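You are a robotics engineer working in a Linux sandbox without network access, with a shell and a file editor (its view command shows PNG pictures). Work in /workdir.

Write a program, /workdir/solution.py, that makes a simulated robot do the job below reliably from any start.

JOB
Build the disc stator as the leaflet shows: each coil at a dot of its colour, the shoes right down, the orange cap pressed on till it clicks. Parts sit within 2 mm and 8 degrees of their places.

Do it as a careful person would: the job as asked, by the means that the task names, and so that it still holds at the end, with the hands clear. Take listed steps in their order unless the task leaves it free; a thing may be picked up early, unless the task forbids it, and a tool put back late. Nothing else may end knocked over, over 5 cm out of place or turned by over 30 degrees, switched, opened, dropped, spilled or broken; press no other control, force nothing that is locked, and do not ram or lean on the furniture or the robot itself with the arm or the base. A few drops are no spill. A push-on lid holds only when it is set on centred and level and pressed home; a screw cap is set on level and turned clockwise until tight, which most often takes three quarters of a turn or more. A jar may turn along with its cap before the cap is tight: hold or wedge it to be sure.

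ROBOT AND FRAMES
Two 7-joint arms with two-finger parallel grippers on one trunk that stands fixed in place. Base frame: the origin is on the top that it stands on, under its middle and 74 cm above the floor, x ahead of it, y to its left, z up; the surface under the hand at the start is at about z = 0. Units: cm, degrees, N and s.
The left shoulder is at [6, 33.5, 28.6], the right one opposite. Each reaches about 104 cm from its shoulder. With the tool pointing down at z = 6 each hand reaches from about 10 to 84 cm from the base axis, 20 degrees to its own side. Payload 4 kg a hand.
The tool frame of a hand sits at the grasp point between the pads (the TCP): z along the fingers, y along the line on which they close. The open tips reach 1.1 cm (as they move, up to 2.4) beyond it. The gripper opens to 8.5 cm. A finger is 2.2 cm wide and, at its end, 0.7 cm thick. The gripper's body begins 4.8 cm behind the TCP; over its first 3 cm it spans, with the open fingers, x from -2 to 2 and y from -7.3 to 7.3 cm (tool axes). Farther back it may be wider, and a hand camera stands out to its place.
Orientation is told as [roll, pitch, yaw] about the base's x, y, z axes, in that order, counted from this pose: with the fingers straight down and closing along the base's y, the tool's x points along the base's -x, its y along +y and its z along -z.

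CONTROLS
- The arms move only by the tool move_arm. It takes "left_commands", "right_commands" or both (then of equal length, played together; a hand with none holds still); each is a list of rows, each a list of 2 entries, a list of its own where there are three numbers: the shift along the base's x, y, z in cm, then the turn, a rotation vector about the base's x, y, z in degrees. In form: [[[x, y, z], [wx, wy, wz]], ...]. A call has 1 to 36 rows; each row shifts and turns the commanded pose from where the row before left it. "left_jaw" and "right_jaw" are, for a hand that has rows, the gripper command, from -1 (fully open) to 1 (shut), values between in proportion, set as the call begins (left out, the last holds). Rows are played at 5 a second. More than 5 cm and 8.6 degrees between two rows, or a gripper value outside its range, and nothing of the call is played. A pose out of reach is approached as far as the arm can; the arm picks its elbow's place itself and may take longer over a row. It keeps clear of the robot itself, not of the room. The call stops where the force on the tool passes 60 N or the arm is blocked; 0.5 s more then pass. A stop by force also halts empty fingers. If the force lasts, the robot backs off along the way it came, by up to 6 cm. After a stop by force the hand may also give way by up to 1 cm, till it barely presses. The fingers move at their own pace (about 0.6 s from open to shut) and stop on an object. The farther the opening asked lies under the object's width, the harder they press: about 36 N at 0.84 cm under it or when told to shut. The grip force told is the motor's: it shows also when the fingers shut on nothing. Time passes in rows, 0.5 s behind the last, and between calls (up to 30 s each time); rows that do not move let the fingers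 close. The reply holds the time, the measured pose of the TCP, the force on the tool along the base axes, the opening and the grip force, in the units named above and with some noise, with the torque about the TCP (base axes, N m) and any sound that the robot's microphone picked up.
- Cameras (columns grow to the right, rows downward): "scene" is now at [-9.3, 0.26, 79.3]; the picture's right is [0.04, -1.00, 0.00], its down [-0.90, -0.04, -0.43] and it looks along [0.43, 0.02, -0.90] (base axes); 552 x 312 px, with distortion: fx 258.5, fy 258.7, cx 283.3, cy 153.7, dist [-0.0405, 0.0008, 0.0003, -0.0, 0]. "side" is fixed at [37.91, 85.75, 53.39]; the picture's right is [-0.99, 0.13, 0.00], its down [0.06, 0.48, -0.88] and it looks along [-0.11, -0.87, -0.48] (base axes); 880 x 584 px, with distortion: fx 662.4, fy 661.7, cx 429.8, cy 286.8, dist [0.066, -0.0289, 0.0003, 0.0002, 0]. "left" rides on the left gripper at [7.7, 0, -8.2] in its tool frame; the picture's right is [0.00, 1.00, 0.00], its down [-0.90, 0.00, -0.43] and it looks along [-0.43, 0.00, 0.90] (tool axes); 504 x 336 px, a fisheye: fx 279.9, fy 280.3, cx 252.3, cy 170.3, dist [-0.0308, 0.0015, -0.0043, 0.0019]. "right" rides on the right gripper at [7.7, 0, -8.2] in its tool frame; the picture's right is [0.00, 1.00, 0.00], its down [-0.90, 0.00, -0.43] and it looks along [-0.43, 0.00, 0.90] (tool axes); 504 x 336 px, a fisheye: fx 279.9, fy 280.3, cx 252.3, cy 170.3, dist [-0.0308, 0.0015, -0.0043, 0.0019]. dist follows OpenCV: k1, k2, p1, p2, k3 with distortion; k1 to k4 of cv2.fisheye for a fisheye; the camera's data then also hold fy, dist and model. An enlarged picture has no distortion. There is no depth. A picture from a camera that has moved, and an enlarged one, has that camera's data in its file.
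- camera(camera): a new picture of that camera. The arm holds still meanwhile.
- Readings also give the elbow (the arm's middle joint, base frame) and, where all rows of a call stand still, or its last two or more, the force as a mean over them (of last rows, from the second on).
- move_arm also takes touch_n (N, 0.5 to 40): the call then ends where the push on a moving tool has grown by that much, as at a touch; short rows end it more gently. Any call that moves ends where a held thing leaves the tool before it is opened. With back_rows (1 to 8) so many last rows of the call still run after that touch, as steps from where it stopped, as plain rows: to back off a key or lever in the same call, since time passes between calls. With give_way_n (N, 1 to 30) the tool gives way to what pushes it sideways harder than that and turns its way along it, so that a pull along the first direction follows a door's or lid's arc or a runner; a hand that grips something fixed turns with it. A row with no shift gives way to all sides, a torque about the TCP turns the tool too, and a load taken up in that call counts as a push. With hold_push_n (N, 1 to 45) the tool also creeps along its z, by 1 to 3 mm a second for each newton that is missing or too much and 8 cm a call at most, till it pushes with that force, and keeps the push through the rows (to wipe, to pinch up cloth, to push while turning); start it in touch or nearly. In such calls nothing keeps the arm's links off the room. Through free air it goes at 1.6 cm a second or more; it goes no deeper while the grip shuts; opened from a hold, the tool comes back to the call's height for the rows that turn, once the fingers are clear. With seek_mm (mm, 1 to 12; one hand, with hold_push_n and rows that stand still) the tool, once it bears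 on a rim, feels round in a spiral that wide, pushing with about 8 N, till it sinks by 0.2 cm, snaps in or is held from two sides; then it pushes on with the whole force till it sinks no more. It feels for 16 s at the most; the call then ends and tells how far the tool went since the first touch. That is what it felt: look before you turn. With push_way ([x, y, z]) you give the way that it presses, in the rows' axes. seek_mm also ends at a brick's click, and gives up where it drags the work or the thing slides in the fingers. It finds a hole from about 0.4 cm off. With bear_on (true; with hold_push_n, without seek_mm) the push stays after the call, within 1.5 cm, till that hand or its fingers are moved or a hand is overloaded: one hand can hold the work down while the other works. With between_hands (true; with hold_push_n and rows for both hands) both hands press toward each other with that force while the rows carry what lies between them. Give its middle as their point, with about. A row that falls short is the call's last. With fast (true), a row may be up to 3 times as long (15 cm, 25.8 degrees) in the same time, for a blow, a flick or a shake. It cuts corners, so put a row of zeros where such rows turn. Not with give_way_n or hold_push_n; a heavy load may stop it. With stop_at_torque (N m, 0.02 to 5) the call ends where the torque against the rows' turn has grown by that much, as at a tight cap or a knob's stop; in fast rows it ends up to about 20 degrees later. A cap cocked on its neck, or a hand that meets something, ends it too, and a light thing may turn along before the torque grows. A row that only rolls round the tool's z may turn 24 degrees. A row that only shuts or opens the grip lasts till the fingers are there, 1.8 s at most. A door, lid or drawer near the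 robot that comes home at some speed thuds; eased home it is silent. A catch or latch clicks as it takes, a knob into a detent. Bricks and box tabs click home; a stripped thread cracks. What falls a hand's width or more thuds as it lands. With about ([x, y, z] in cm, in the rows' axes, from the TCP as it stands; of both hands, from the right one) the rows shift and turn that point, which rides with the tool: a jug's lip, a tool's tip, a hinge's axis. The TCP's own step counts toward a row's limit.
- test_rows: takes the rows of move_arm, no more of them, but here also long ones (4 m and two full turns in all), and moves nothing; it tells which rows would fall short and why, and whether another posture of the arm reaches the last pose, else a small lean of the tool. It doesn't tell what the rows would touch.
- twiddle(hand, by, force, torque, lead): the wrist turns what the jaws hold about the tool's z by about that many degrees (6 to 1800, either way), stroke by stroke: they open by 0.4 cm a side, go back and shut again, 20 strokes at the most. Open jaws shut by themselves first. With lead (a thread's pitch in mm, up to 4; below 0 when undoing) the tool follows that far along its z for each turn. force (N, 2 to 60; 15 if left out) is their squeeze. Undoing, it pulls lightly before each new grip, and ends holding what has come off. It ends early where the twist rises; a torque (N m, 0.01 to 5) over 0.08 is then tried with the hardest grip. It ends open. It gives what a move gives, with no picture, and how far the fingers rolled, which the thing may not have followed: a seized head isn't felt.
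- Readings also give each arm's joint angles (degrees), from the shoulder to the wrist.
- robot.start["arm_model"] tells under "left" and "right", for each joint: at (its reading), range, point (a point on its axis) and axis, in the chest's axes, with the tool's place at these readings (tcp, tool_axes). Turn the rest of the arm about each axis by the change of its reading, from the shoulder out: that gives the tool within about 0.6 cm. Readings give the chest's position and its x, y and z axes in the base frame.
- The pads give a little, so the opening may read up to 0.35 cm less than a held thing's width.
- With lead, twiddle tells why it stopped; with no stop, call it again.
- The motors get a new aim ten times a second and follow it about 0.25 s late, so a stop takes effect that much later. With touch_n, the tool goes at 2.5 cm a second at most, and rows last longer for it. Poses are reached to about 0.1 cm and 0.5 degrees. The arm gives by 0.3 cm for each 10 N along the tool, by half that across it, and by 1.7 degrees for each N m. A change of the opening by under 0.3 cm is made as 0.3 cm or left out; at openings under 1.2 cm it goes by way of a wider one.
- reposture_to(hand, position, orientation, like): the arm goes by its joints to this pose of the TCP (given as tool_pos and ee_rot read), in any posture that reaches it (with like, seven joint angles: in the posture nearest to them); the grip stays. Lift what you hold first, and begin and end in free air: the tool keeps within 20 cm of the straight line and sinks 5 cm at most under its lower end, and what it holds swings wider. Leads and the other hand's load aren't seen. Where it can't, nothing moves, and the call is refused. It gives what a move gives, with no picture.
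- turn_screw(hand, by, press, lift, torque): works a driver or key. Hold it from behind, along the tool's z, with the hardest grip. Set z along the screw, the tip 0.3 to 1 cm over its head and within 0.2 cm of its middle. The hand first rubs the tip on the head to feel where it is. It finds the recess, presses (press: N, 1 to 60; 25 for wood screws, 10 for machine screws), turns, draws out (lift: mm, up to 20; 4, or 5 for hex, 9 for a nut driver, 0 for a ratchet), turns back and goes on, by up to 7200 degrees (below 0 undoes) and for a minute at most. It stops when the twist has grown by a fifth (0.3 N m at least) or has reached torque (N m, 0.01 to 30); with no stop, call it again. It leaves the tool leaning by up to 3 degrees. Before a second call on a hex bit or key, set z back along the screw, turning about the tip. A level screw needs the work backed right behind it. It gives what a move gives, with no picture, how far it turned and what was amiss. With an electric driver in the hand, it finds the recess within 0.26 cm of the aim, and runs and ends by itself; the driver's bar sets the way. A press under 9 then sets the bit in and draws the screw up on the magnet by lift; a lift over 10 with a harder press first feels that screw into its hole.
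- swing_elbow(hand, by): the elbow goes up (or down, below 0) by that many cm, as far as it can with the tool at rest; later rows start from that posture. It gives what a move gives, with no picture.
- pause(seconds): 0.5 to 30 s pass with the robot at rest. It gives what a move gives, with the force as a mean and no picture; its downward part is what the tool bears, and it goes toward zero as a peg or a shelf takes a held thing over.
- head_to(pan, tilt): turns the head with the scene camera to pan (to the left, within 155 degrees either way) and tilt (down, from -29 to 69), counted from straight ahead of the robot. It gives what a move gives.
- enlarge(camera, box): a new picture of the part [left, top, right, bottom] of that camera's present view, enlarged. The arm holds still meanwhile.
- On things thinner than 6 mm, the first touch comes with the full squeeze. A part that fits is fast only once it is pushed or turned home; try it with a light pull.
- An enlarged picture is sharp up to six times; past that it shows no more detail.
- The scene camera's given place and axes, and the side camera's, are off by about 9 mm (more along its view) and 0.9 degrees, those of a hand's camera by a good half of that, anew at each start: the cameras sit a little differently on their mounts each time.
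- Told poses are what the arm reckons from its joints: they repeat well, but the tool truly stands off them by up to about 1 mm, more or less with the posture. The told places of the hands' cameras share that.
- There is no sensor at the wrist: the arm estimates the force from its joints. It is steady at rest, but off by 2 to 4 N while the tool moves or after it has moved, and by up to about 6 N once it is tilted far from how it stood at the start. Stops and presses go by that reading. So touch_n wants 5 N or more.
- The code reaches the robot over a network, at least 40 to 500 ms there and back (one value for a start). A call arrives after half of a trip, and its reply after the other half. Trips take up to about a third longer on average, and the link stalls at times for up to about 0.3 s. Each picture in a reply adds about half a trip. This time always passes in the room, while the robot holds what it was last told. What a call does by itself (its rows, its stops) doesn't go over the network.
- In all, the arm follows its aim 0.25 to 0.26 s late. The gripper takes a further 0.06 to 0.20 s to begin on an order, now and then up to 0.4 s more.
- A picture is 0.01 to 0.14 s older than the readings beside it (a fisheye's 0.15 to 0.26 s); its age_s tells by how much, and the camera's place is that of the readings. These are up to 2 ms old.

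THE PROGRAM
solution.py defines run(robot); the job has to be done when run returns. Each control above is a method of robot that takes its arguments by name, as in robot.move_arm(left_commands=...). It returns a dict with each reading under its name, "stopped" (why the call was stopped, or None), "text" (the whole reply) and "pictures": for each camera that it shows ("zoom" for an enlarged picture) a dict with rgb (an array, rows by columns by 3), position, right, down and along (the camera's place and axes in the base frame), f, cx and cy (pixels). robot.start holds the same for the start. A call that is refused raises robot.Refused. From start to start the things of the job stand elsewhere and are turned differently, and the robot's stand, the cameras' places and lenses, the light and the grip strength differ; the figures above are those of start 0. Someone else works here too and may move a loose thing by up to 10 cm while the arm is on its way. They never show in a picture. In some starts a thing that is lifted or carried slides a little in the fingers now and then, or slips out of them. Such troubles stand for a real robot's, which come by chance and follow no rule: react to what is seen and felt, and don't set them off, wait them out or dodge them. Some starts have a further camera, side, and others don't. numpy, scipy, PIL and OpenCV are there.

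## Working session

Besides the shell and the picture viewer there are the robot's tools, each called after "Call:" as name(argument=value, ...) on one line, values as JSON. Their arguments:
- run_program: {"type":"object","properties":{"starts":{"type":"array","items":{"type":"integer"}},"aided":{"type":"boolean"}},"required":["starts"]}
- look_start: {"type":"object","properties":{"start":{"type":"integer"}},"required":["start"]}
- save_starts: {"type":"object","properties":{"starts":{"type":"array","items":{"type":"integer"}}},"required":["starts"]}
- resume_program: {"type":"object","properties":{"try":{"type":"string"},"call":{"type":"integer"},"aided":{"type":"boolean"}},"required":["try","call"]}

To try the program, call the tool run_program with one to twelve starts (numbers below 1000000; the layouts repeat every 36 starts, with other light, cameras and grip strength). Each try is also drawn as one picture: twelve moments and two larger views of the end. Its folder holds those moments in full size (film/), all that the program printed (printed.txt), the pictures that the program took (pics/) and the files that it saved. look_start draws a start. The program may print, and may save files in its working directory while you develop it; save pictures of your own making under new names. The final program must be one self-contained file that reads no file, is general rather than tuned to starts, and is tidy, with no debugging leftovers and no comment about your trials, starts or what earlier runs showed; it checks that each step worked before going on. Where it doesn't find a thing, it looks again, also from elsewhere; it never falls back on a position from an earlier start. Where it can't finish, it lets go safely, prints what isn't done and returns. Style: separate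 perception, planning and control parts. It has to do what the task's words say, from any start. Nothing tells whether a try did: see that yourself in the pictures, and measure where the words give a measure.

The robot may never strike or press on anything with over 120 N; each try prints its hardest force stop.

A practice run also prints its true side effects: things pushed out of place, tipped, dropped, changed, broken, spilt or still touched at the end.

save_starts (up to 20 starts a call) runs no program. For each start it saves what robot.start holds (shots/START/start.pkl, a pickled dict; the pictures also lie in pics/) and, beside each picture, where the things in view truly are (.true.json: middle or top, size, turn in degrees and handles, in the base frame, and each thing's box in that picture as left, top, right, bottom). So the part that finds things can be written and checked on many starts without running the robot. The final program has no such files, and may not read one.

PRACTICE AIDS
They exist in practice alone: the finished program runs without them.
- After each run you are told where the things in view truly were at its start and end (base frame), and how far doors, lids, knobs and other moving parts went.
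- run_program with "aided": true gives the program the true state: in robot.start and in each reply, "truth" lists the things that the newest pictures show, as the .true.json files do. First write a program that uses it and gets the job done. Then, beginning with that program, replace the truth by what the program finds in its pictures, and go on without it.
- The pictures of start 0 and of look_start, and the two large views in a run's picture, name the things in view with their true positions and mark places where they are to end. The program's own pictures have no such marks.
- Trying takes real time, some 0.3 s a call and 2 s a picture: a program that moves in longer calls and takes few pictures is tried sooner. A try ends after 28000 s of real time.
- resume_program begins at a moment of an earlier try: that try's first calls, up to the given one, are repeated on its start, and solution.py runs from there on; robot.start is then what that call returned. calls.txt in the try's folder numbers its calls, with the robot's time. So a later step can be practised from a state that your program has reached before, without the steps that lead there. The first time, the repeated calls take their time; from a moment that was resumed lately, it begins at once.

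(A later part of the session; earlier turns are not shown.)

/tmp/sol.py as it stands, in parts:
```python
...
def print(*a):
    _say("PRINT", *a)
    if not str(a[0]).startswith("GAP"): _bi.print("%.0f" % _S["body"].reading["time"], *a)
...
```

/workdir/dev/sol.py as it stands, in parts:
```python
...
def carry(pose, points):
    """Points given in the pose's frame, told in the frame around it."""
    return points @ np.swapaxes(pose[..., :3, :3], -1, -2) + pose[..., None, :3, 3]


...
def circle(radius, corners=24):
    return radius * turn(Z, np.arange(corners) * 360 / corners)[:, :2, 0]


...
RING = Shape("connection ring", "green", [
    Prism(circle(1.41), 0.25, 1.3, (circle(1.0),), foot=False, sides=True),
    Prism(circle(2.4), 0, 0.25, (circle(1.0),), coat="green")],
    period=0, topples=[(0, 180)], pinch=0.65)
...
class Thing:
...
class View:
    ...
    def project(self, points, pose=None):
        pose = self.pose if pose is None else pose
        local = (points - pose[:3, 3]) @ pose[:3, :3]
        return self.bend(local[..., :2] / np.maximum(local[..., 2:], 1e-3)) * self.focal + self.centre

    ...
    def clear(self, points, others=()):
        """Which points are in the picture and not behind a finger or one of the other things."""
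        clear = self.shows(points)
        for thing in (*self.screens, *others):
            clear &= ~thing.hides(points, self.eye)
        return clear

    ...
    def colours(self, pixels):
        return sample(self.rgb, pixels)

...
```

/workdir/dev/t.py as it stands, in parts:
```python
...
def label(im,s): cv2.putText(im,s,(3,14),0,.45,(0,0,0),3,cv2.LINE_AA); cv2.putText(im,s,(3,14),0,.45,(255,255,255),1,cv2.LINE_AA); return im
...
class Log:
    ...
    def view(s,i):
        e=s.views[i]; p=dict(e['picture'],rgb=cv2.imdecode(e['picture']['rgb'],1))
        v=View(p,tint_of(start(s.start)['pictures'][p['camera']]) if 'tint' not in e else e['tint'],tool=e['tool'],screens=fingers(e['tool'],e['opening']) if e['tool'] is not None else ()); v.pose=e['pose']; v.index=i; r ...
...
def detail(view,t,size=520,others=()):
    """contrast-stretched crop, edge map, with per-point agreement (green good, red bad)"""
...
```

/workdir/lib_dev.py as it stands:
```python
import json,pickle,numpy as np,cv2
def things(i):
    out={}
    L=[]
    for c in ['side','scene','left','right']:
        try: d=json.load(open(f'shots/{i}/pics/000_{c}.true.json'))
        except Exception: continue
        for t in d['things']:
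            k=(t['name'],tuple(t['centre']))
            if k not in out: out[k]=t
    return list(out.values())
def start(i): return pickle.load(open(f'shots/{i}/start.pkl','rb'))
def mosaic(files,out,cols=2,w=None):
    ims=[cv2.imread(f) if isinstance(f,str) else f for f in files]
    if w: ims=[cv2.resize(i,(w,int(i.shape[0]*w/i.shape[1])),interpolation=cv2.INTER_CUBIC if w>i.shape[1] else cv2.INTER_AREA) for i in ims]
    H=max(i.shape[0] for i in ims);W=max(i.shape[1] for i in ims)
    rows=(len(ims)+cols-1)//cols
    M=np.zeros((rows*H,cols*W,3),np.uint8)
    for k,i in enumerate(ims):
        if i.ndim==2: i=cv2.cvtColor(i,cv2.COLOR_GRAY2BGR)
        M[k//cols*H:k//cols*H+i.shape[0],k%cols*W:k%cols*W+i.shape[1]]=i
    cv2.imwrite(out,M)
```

View /tmp/m.png

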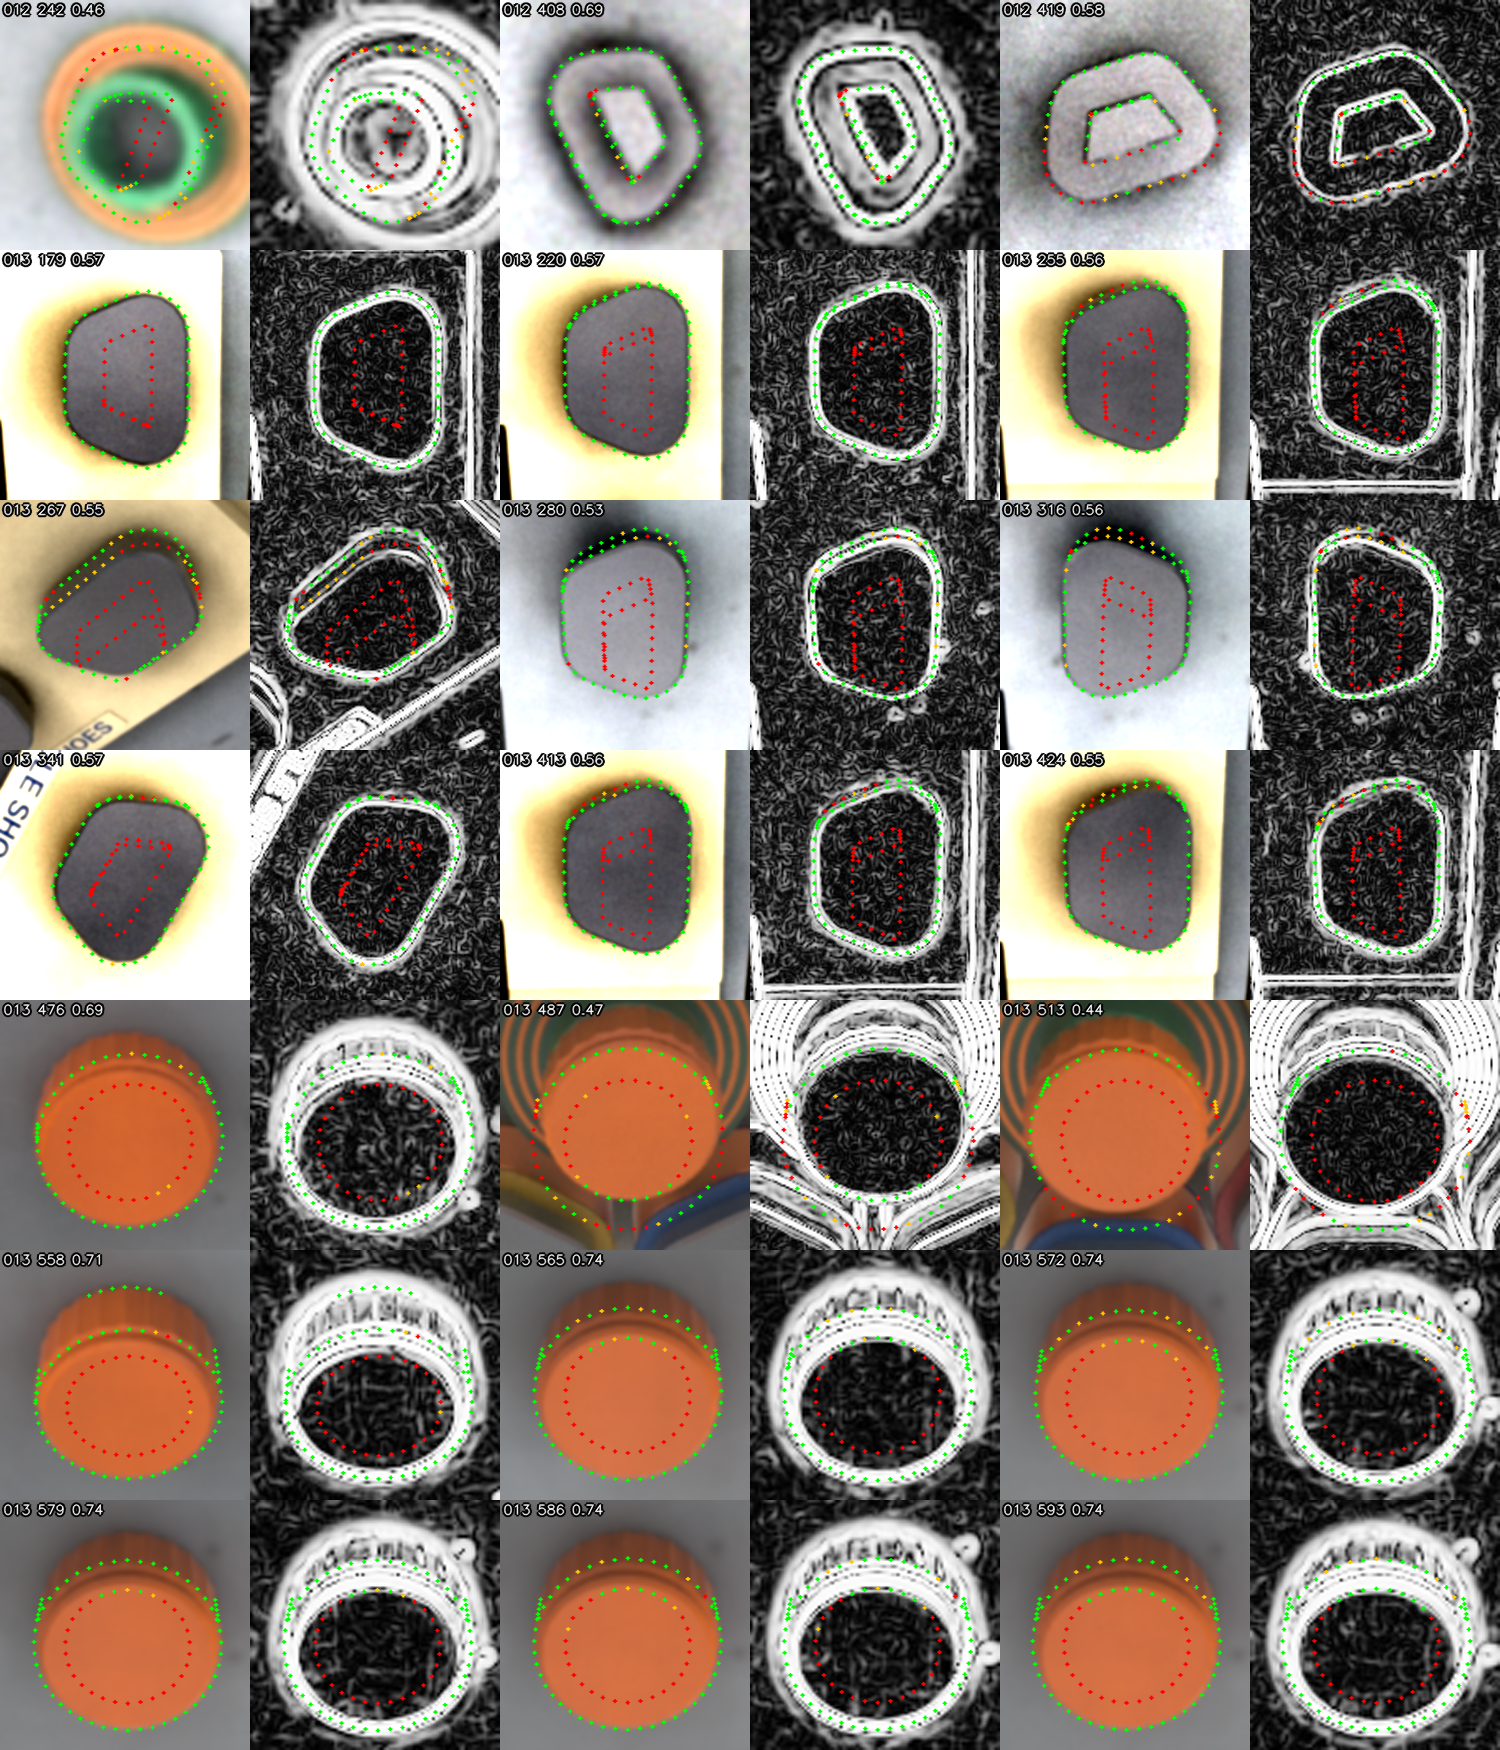

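```bash
cd /workdir && for r in 013_start1 014_start4 014_start17 014_start12; do echo == $r; grep -A4 "refit .* connectio" runs/$r/log.txt | grep "refit\|GAP\|measure_yoke" | cut -c1-150| awk '{$2="";print}'; done; cat > /tmp/r1.py <<'E'
import sys; sys.path.insert(0,'/workdir/dev')
from t import *
ims=[]
for run in ['013_start1','014_start4','014_start17','014_start12']:
    L=Log(run)
    F=[f for f in L.fits if f['name']=='connection ring' and f['by']=='refit']
    for f in (F[1:2] if run!='014_start12' else F[1:4]+F[-1:]):
        i=f['views'][-1]
        a=detail(L.view(i),Thing(RING,f['pose']),420); ims+=[label(a[0],f"{run} {i} {f['score']:.2f}"),a[1]]
mosaic(ims,'/tmp/m.png',4,420)
E
python3 /tmp/r1.py
```

```text
== 013_start1
886.8  refit 462 connectio [24.36, 17.01, 6.8] yaw 29.5 tilt 0.3 s 0.73 slid [-0.09, -0.07, 0.03] [-0.0, -0.7, 0.0]
886.8  fit measure_yoke [462] yoke [24.23, 17.07, 0.09] yaw 29.0 tilt 0.0 s 0.48 moved [0.01, 0.02, -0.01] [0.0, 0.0, -0.4]
888.3  refit 465 connectio [24.27, 17.09, 5.9] yaw 28.9 tilt 0.8 s 0.79 slid [-0.02, -0.05, 0.0] [0.0, -0.4, -0.0]
888.3  fit measure_yoke [465] yoke [24.27, 17.04, 0.12] yaw 29.1 tilt 0.1 s 0.50 moved [0.04, -0.03, 0.04] [0.0, 0.0, 0.1]
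892.2  PRINT GAP connection ring 0.73 entry 2.5
== 014_start4
677.5  refit 425 connectio [53.21, -5.6, 6.78] yaw -1.3 tilt 1.9 s 0.72 slid [-0.02, -0.04, 0.03] [-0.1, -1.8, 0.0]
677.5  fit measure_yoke [425] yoke [53.13, -5.89, 0.1] yaw 58.8 tilt 0.0 s 0.47 moved [0.0, -0.32, 0.14] [0.0, 0.0, 0.1]
678.8  refit 428 connectio [53.16, -5.84, 5.88] yaw -1.2 tilt 0.4 s 0.72 slid [0.02, -0.01, 0.03] [-0.1, 0.1, -0.0]
678.8  fit measure_yoke [428] yoke [53.16, -5.86, 0.03] yaw 58.8 tilt 0.0 s 0.48 moved [0.03, 0.03, -0.07] [0.0, -0.0, 0.0]
682.8  PRINT GAP connection ring 0.69 entry 2.5
== 014_start17
1048.0  refit 736 connectio [47.04, 6.07, 6.75] yaw 0.9 tilt 1.0 s 0.79 slid [-0.04, 0.1, 0.05] [0.1, -0.9, -0.0]
1048.0  fit measure_yoke [736] yoke [46.98, 5.93, 0.03] yaw 61.5 tilt 0.0 s 0.50 moved [0.04, -0.05, -0.0] [-0.0, 0.0, 0.3]
1049.3  refit 739 connectio [46.98, 5.93, 5.83] yaw 1.7 tilt 0.5 s 0.81 slid [-0.0, 0.01, -0.01] [0.1, -0.1, 0.0]
1049.3  fit measure_yoke [739] yoke [46.97, 5.98, 0.01] yaw 61.6 tilt 0.1 s 0.51 moved [-0.01, 0.05, -0.02] [-0.0, 0.0, 0.1]
1053.0  PRINT GAP connection ring 0.75 entry 2.5
== 014_start12
984.1  refit 561 connectio [29.19, 22.03, 6.94] yaw 30.2 tilt 1.9 s 0.70 slid [0.02, -0.03, -0.07] [-0.2, 1.7, -0.0]
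984.1  fit measure_yoke [561] yoke [29.19, 21.95, 0.09] yaw 30.1 tilt 0.0 s 0.48 moved [0.05, -0.06, 0.01] [0.0, -0.0, 0.1]
986.0  refit 564 connectio [29.0, 22.05, 5.7] yaw 30.2 tilt 1.4 s 0.72 slid [-0.2, 0.01, 0.22] [-0.0, 1.5, -0.0]
986.0  fit measure_yoke [564] yoke [29.22, 21.95, 0.1] yaw 30.1 tilt 0.0 s 0.48 moved [0.03, 0.0, 0.01] [0.0, -0.0, -0.0]
990.0  PRINT GAP connection ring 2.22 entry 2.5
1000.5  refit 567 connectio [29.29, 22.03, 5.99] yaw 30.1 tilt 0.3 s 0.62 slid [-0.0, -0.02, -0.04] [-0.1, -0.5, 0.0]
1000.5  fit measure_yoke [567] yoke [29.16, 21.9, 0.08] yaw 29.9 tilt 0.0 s 0.47 moved [-0.05, -0.05, -0.02] [-0.0, 0.0, -0.1]
1004.8  PRINT GAP connection ring 1.88 entry 2.5
1024.9  refit 570 connectio [29.19, 21.84, 6.28] yaw 30.3 tilt 0.6 s 0.64 slid [0.08, 0.02, -0.43] [0.2, -0.5, -0.0]
1024.9  fit measure_yoke [570] yoke [29.16, 21.92, 0.07] yaw 29.9 tilt 0.0 s 0.46 moved [0.0, 0.01, -0.01] [-0.0, -0.0, -0.0]
1029.6  PRINT GAP connection ring 2.3 entry 2.5
1052.5  refit 573 connectio [38.23, 6.99, 2.57] yaw 19.9 tilt 0.7 s 0.70 slid [-0.01, 0.02, -0.01] [-0.0, -0.4, 0.0]
1083.9  refit 580 connectio [29.09, 22.01, 6.94] yaw 30.2 tilt 0.9 s 0.73 slid [-0.08, -0.07, -0.04] [-0.1, -0.9, -0.0]
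1083.9  fit measure_yoke [580] yoke [29.23, 21.98, 0.1] yaw 30.0 tilt 0.0 s 0.47 moved [0.07, 0.06, 0.03] [0.0, -0.0, 0.1]
1085.8  refit 583 connectio [29.33, 21.87, 6.03] yaw 30.1 tilt 1.7 s 0.73 slid [0.04, 0.04, -0.1] [-0.2, 1.6, -0.0]
1085.8  fit measure_yoke [583] yoke [29.15, 21.94, 0.07] yaw 29.9 tilt 0.0 s 0.49 moved [-0.08, -0.04, -0.03] [-0.0, 0.0, -0.1]
1090.5  PRINT GAP connection ring 0.66 entry 2.5
```

View /tmp/m.png

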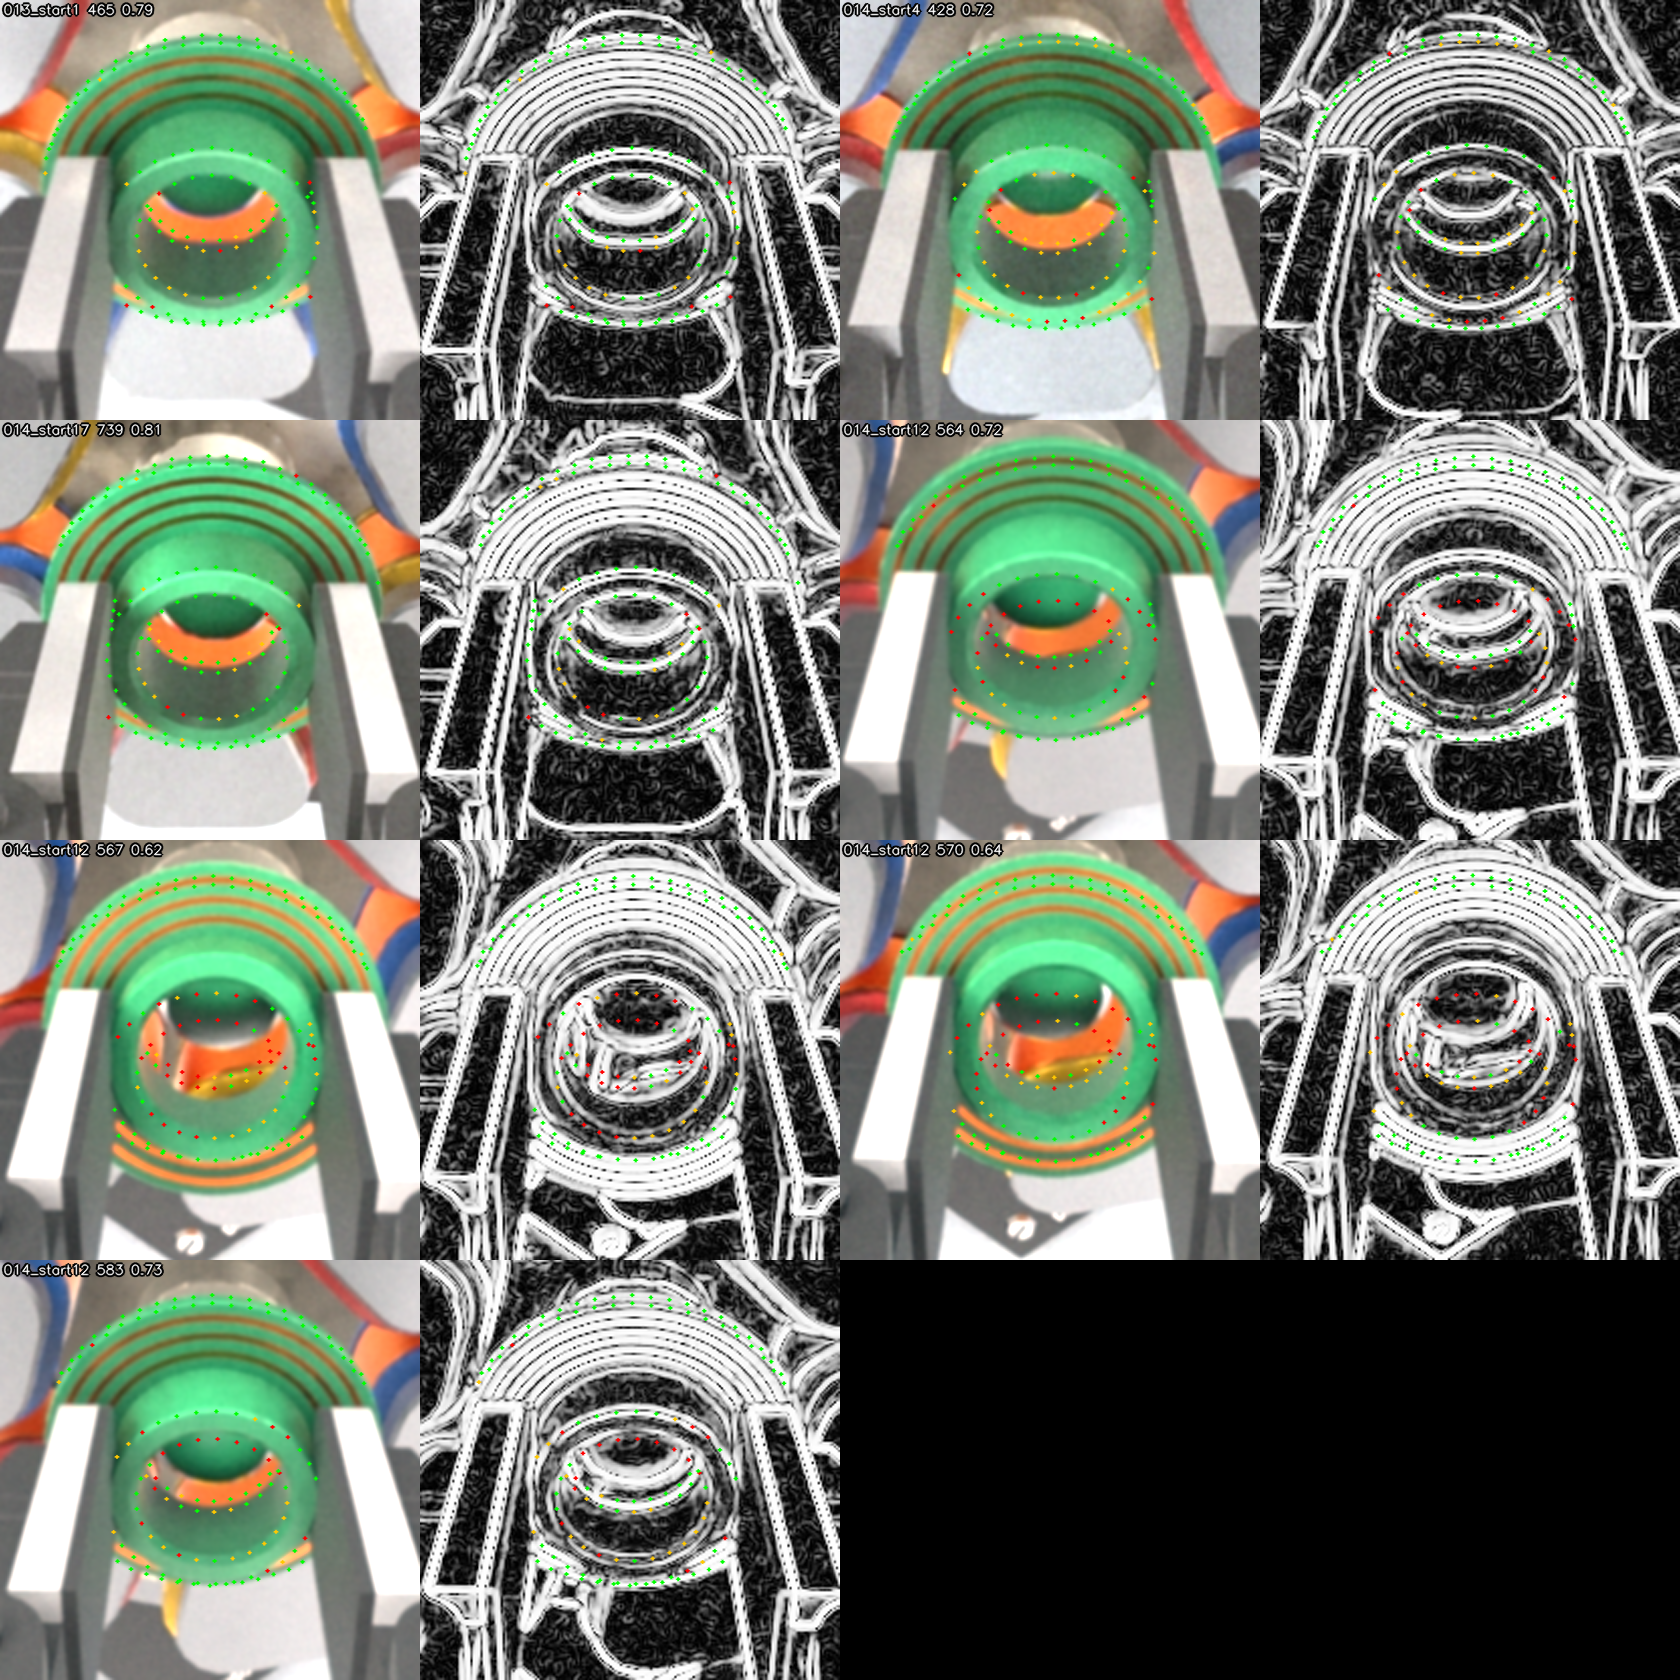

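```bash
cd /workdir && cat > /tmp/r2.py <<'E'
import sys; sys.path.insert(0,'/workdir/dev')
from t import *
ims=[]
rs=np.arange(0.8,2.7,0.04)
print('r   ',' '.join('%4.2f'%r for r in rs[14:]))
for run in ['013_start1','014_start4','014_start17','014_start12']:
    L=Log(run)
    F={f['views'][-1]:f for f in L.fits if f['name']=='connection ring' and f['by'] in('confirm','matches') and f['score']>.6 and L.views[f['views'][-1]]['tool'] is not None}
    for i,f in list(F.items())[:2]:
        v=L.view(i); t=Thing(RING,f['pose'])
        prof=[]
        for r in rs:
            P=carry(t.pose,np.column_stack([circle(r,90),np.full(90,.26)])); ok=v.clear(P,[t])
            c=v.colours(v.project(P))[ok]; prof.append(np.median(c[:,0]-c[:,1]) if ok.sum()>5 else 0)
        print(i,' ',' '.join('%4.0f'%p for p in prof[14:]))
        a=detail(v,t,420); ims+=[label(a[0],f"{run} {i} {f['score']:.2f}"),a[1]]
mosaic(ims,'/tmp/m.png',4,420)
E
python3 /tmp/r2.py; cat dev/shoegeo.py
```

```text
r    1.36 1.40 1.44 1.48 1.52 1.56 1.60 1.64 1.68 1.72 1.76 1.80 1.84 1.88 1.92 1.96 2.00 2.04 2.08 2.12 2.16 2.20 2.24 2.28 2.32 2.36 2.40 2.44 2.48 2.52 2.56 2.60 2.64 2.68
64      0  -21  -16   -5    9   23   33   29   18   12   18   27   34   37   26   27   23   20   26   27   32   29   30   15   -3  -12  -12  -10   -8   -5   -3   -3   -2   -2
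458      0    0  -40  -29   -8   20   39   42   30   11    1   11   30   42   39   24    5    0   14   33   43   35   14   -8  -20  -20  -14   -8   -4   -3   -2   -2   -2   -2
420      0    0  -23  -16   -5   16   31   33   21    6   -2    5   22   34   31   16    1   -3    9   27   34   27    9   -6  -14  -13   -8   -4   -2   -2   -1   -1   -1   -1
422      0  -22  -21  -20  -12    2   19   24    8  -10  -16   -9    7   24   25    9  -11  -16   -6   11   24   24    9  -10  -19  -17  -11   -5   -2   -2   -1   -1   -1   -1
730      0    0    0  -35  -22    1   20   25   14   -5  -17  -13    7   23   25    8  -11  -20   -9   12   25   21    1  -19  -28  -26  -17   -8   -4   -2   -2   -2   -2   -2
732      0  -37  -34  -32  -24   -6   16   21    6  -16  -27  -22    1   22   25    4  -19  -28  -16    6   21   17   -4  -22  -28  -25  -16   -8   -3   -2   -2   -2   -2   -2
556      0    0    0   12  -12    9   17   12   14   22   31   33   28   18   16   24   22   32   33   25   15   15   25   13   -6   -5   -3   -3   -4   -2   -1   -1   -0   -0
558      0  -26  -25  -24  -23  -20  -13    2   16   15   11    8    8    2   30   22   16   17   25   25   41   31   15    9   -5   -9   -6   -7   -5   -2   -1   -0   -0   -0
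import sys; sys.path.insert(0,'/workdir/dev')
from t import *
data=[]
for run in sys.argv[1:]:
    L=Log(run); prev=None
    for f in L.fits:
        if f['name']!='pole shoe': continue
        i=f['views'][-1]; e=L.views[i]
        if f['by']=='refit' and prev!='refit' and f['score']>.55 and tilt_of(f['start'])<3 and tilt_of(e['tool'])>176:
            data.append(('held',L.view(i),f['start'],f['pose']))
        if f['by']=='best_of' and f['score']>.7 and tilt_of(f['pose'])<5 and abs(f['pose'][2,3])<.2 and not any(d[1].index==i for d in data):
            data.append(('table',L.view(i),Thing(SHOE,f['pose']).levelled([0]),f['pose']))
        prev=f['by']
print(len(data))
def mk(d,w,r,lo,bev): return Shape('s','grey',[Prism(wedge(d,w,r),lo,1.8,sides=True,bevel=bev),Prism(wedge(.47,.82,.03),0,lo,sides=True)],step=.15)
def run(p,show=False):
    S=mk(*p); out=[]
    for kind,v,st,_ in data:
        ax=v.tool[:3,:3]; t=Thing(S,st)
        a=fit([v],t,(.3,.3,.001,.01,.01,3),(),ax,.3)
        b=fit([v],a,(.5,.5,.6,1,6,3),(),ax,.1)
        out.append([*((b.middle-a.middle)@ax),(spin_of(b.pose[:3,:3]@a.pose[:3,:3].T)@ax)[1],a.score])
    out=np.array(out); k=np.array([d[0]=='held' for d in data])
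    print(p,'held',out[k].mean(0),'sd',out[k].std(0)[[2,3]],'table',out[~k].mean(0),'sd',out[~k].std(0)[[2,3]])
for p in [(1.33,1.76,.92,1.1,.035),(1.35,1.78,.95,1.1,.035),(1.31,1.74,.9,1.1,.035),(1.33,1.72,.92,1.1,.035),(1.35,1.74,.92,1.1,.035),(1.33,1.76,.92,1.2,.035),(1.33,1.76,.92,1.1,.08),(1.35,1.78,.97,1.15,.08),(1.35,1.78,1.0,1.1,.1),(1.33,1.76,1.0,1.1,.035),(1.33,1.76,.92,1.1,0)]: run(p)
```

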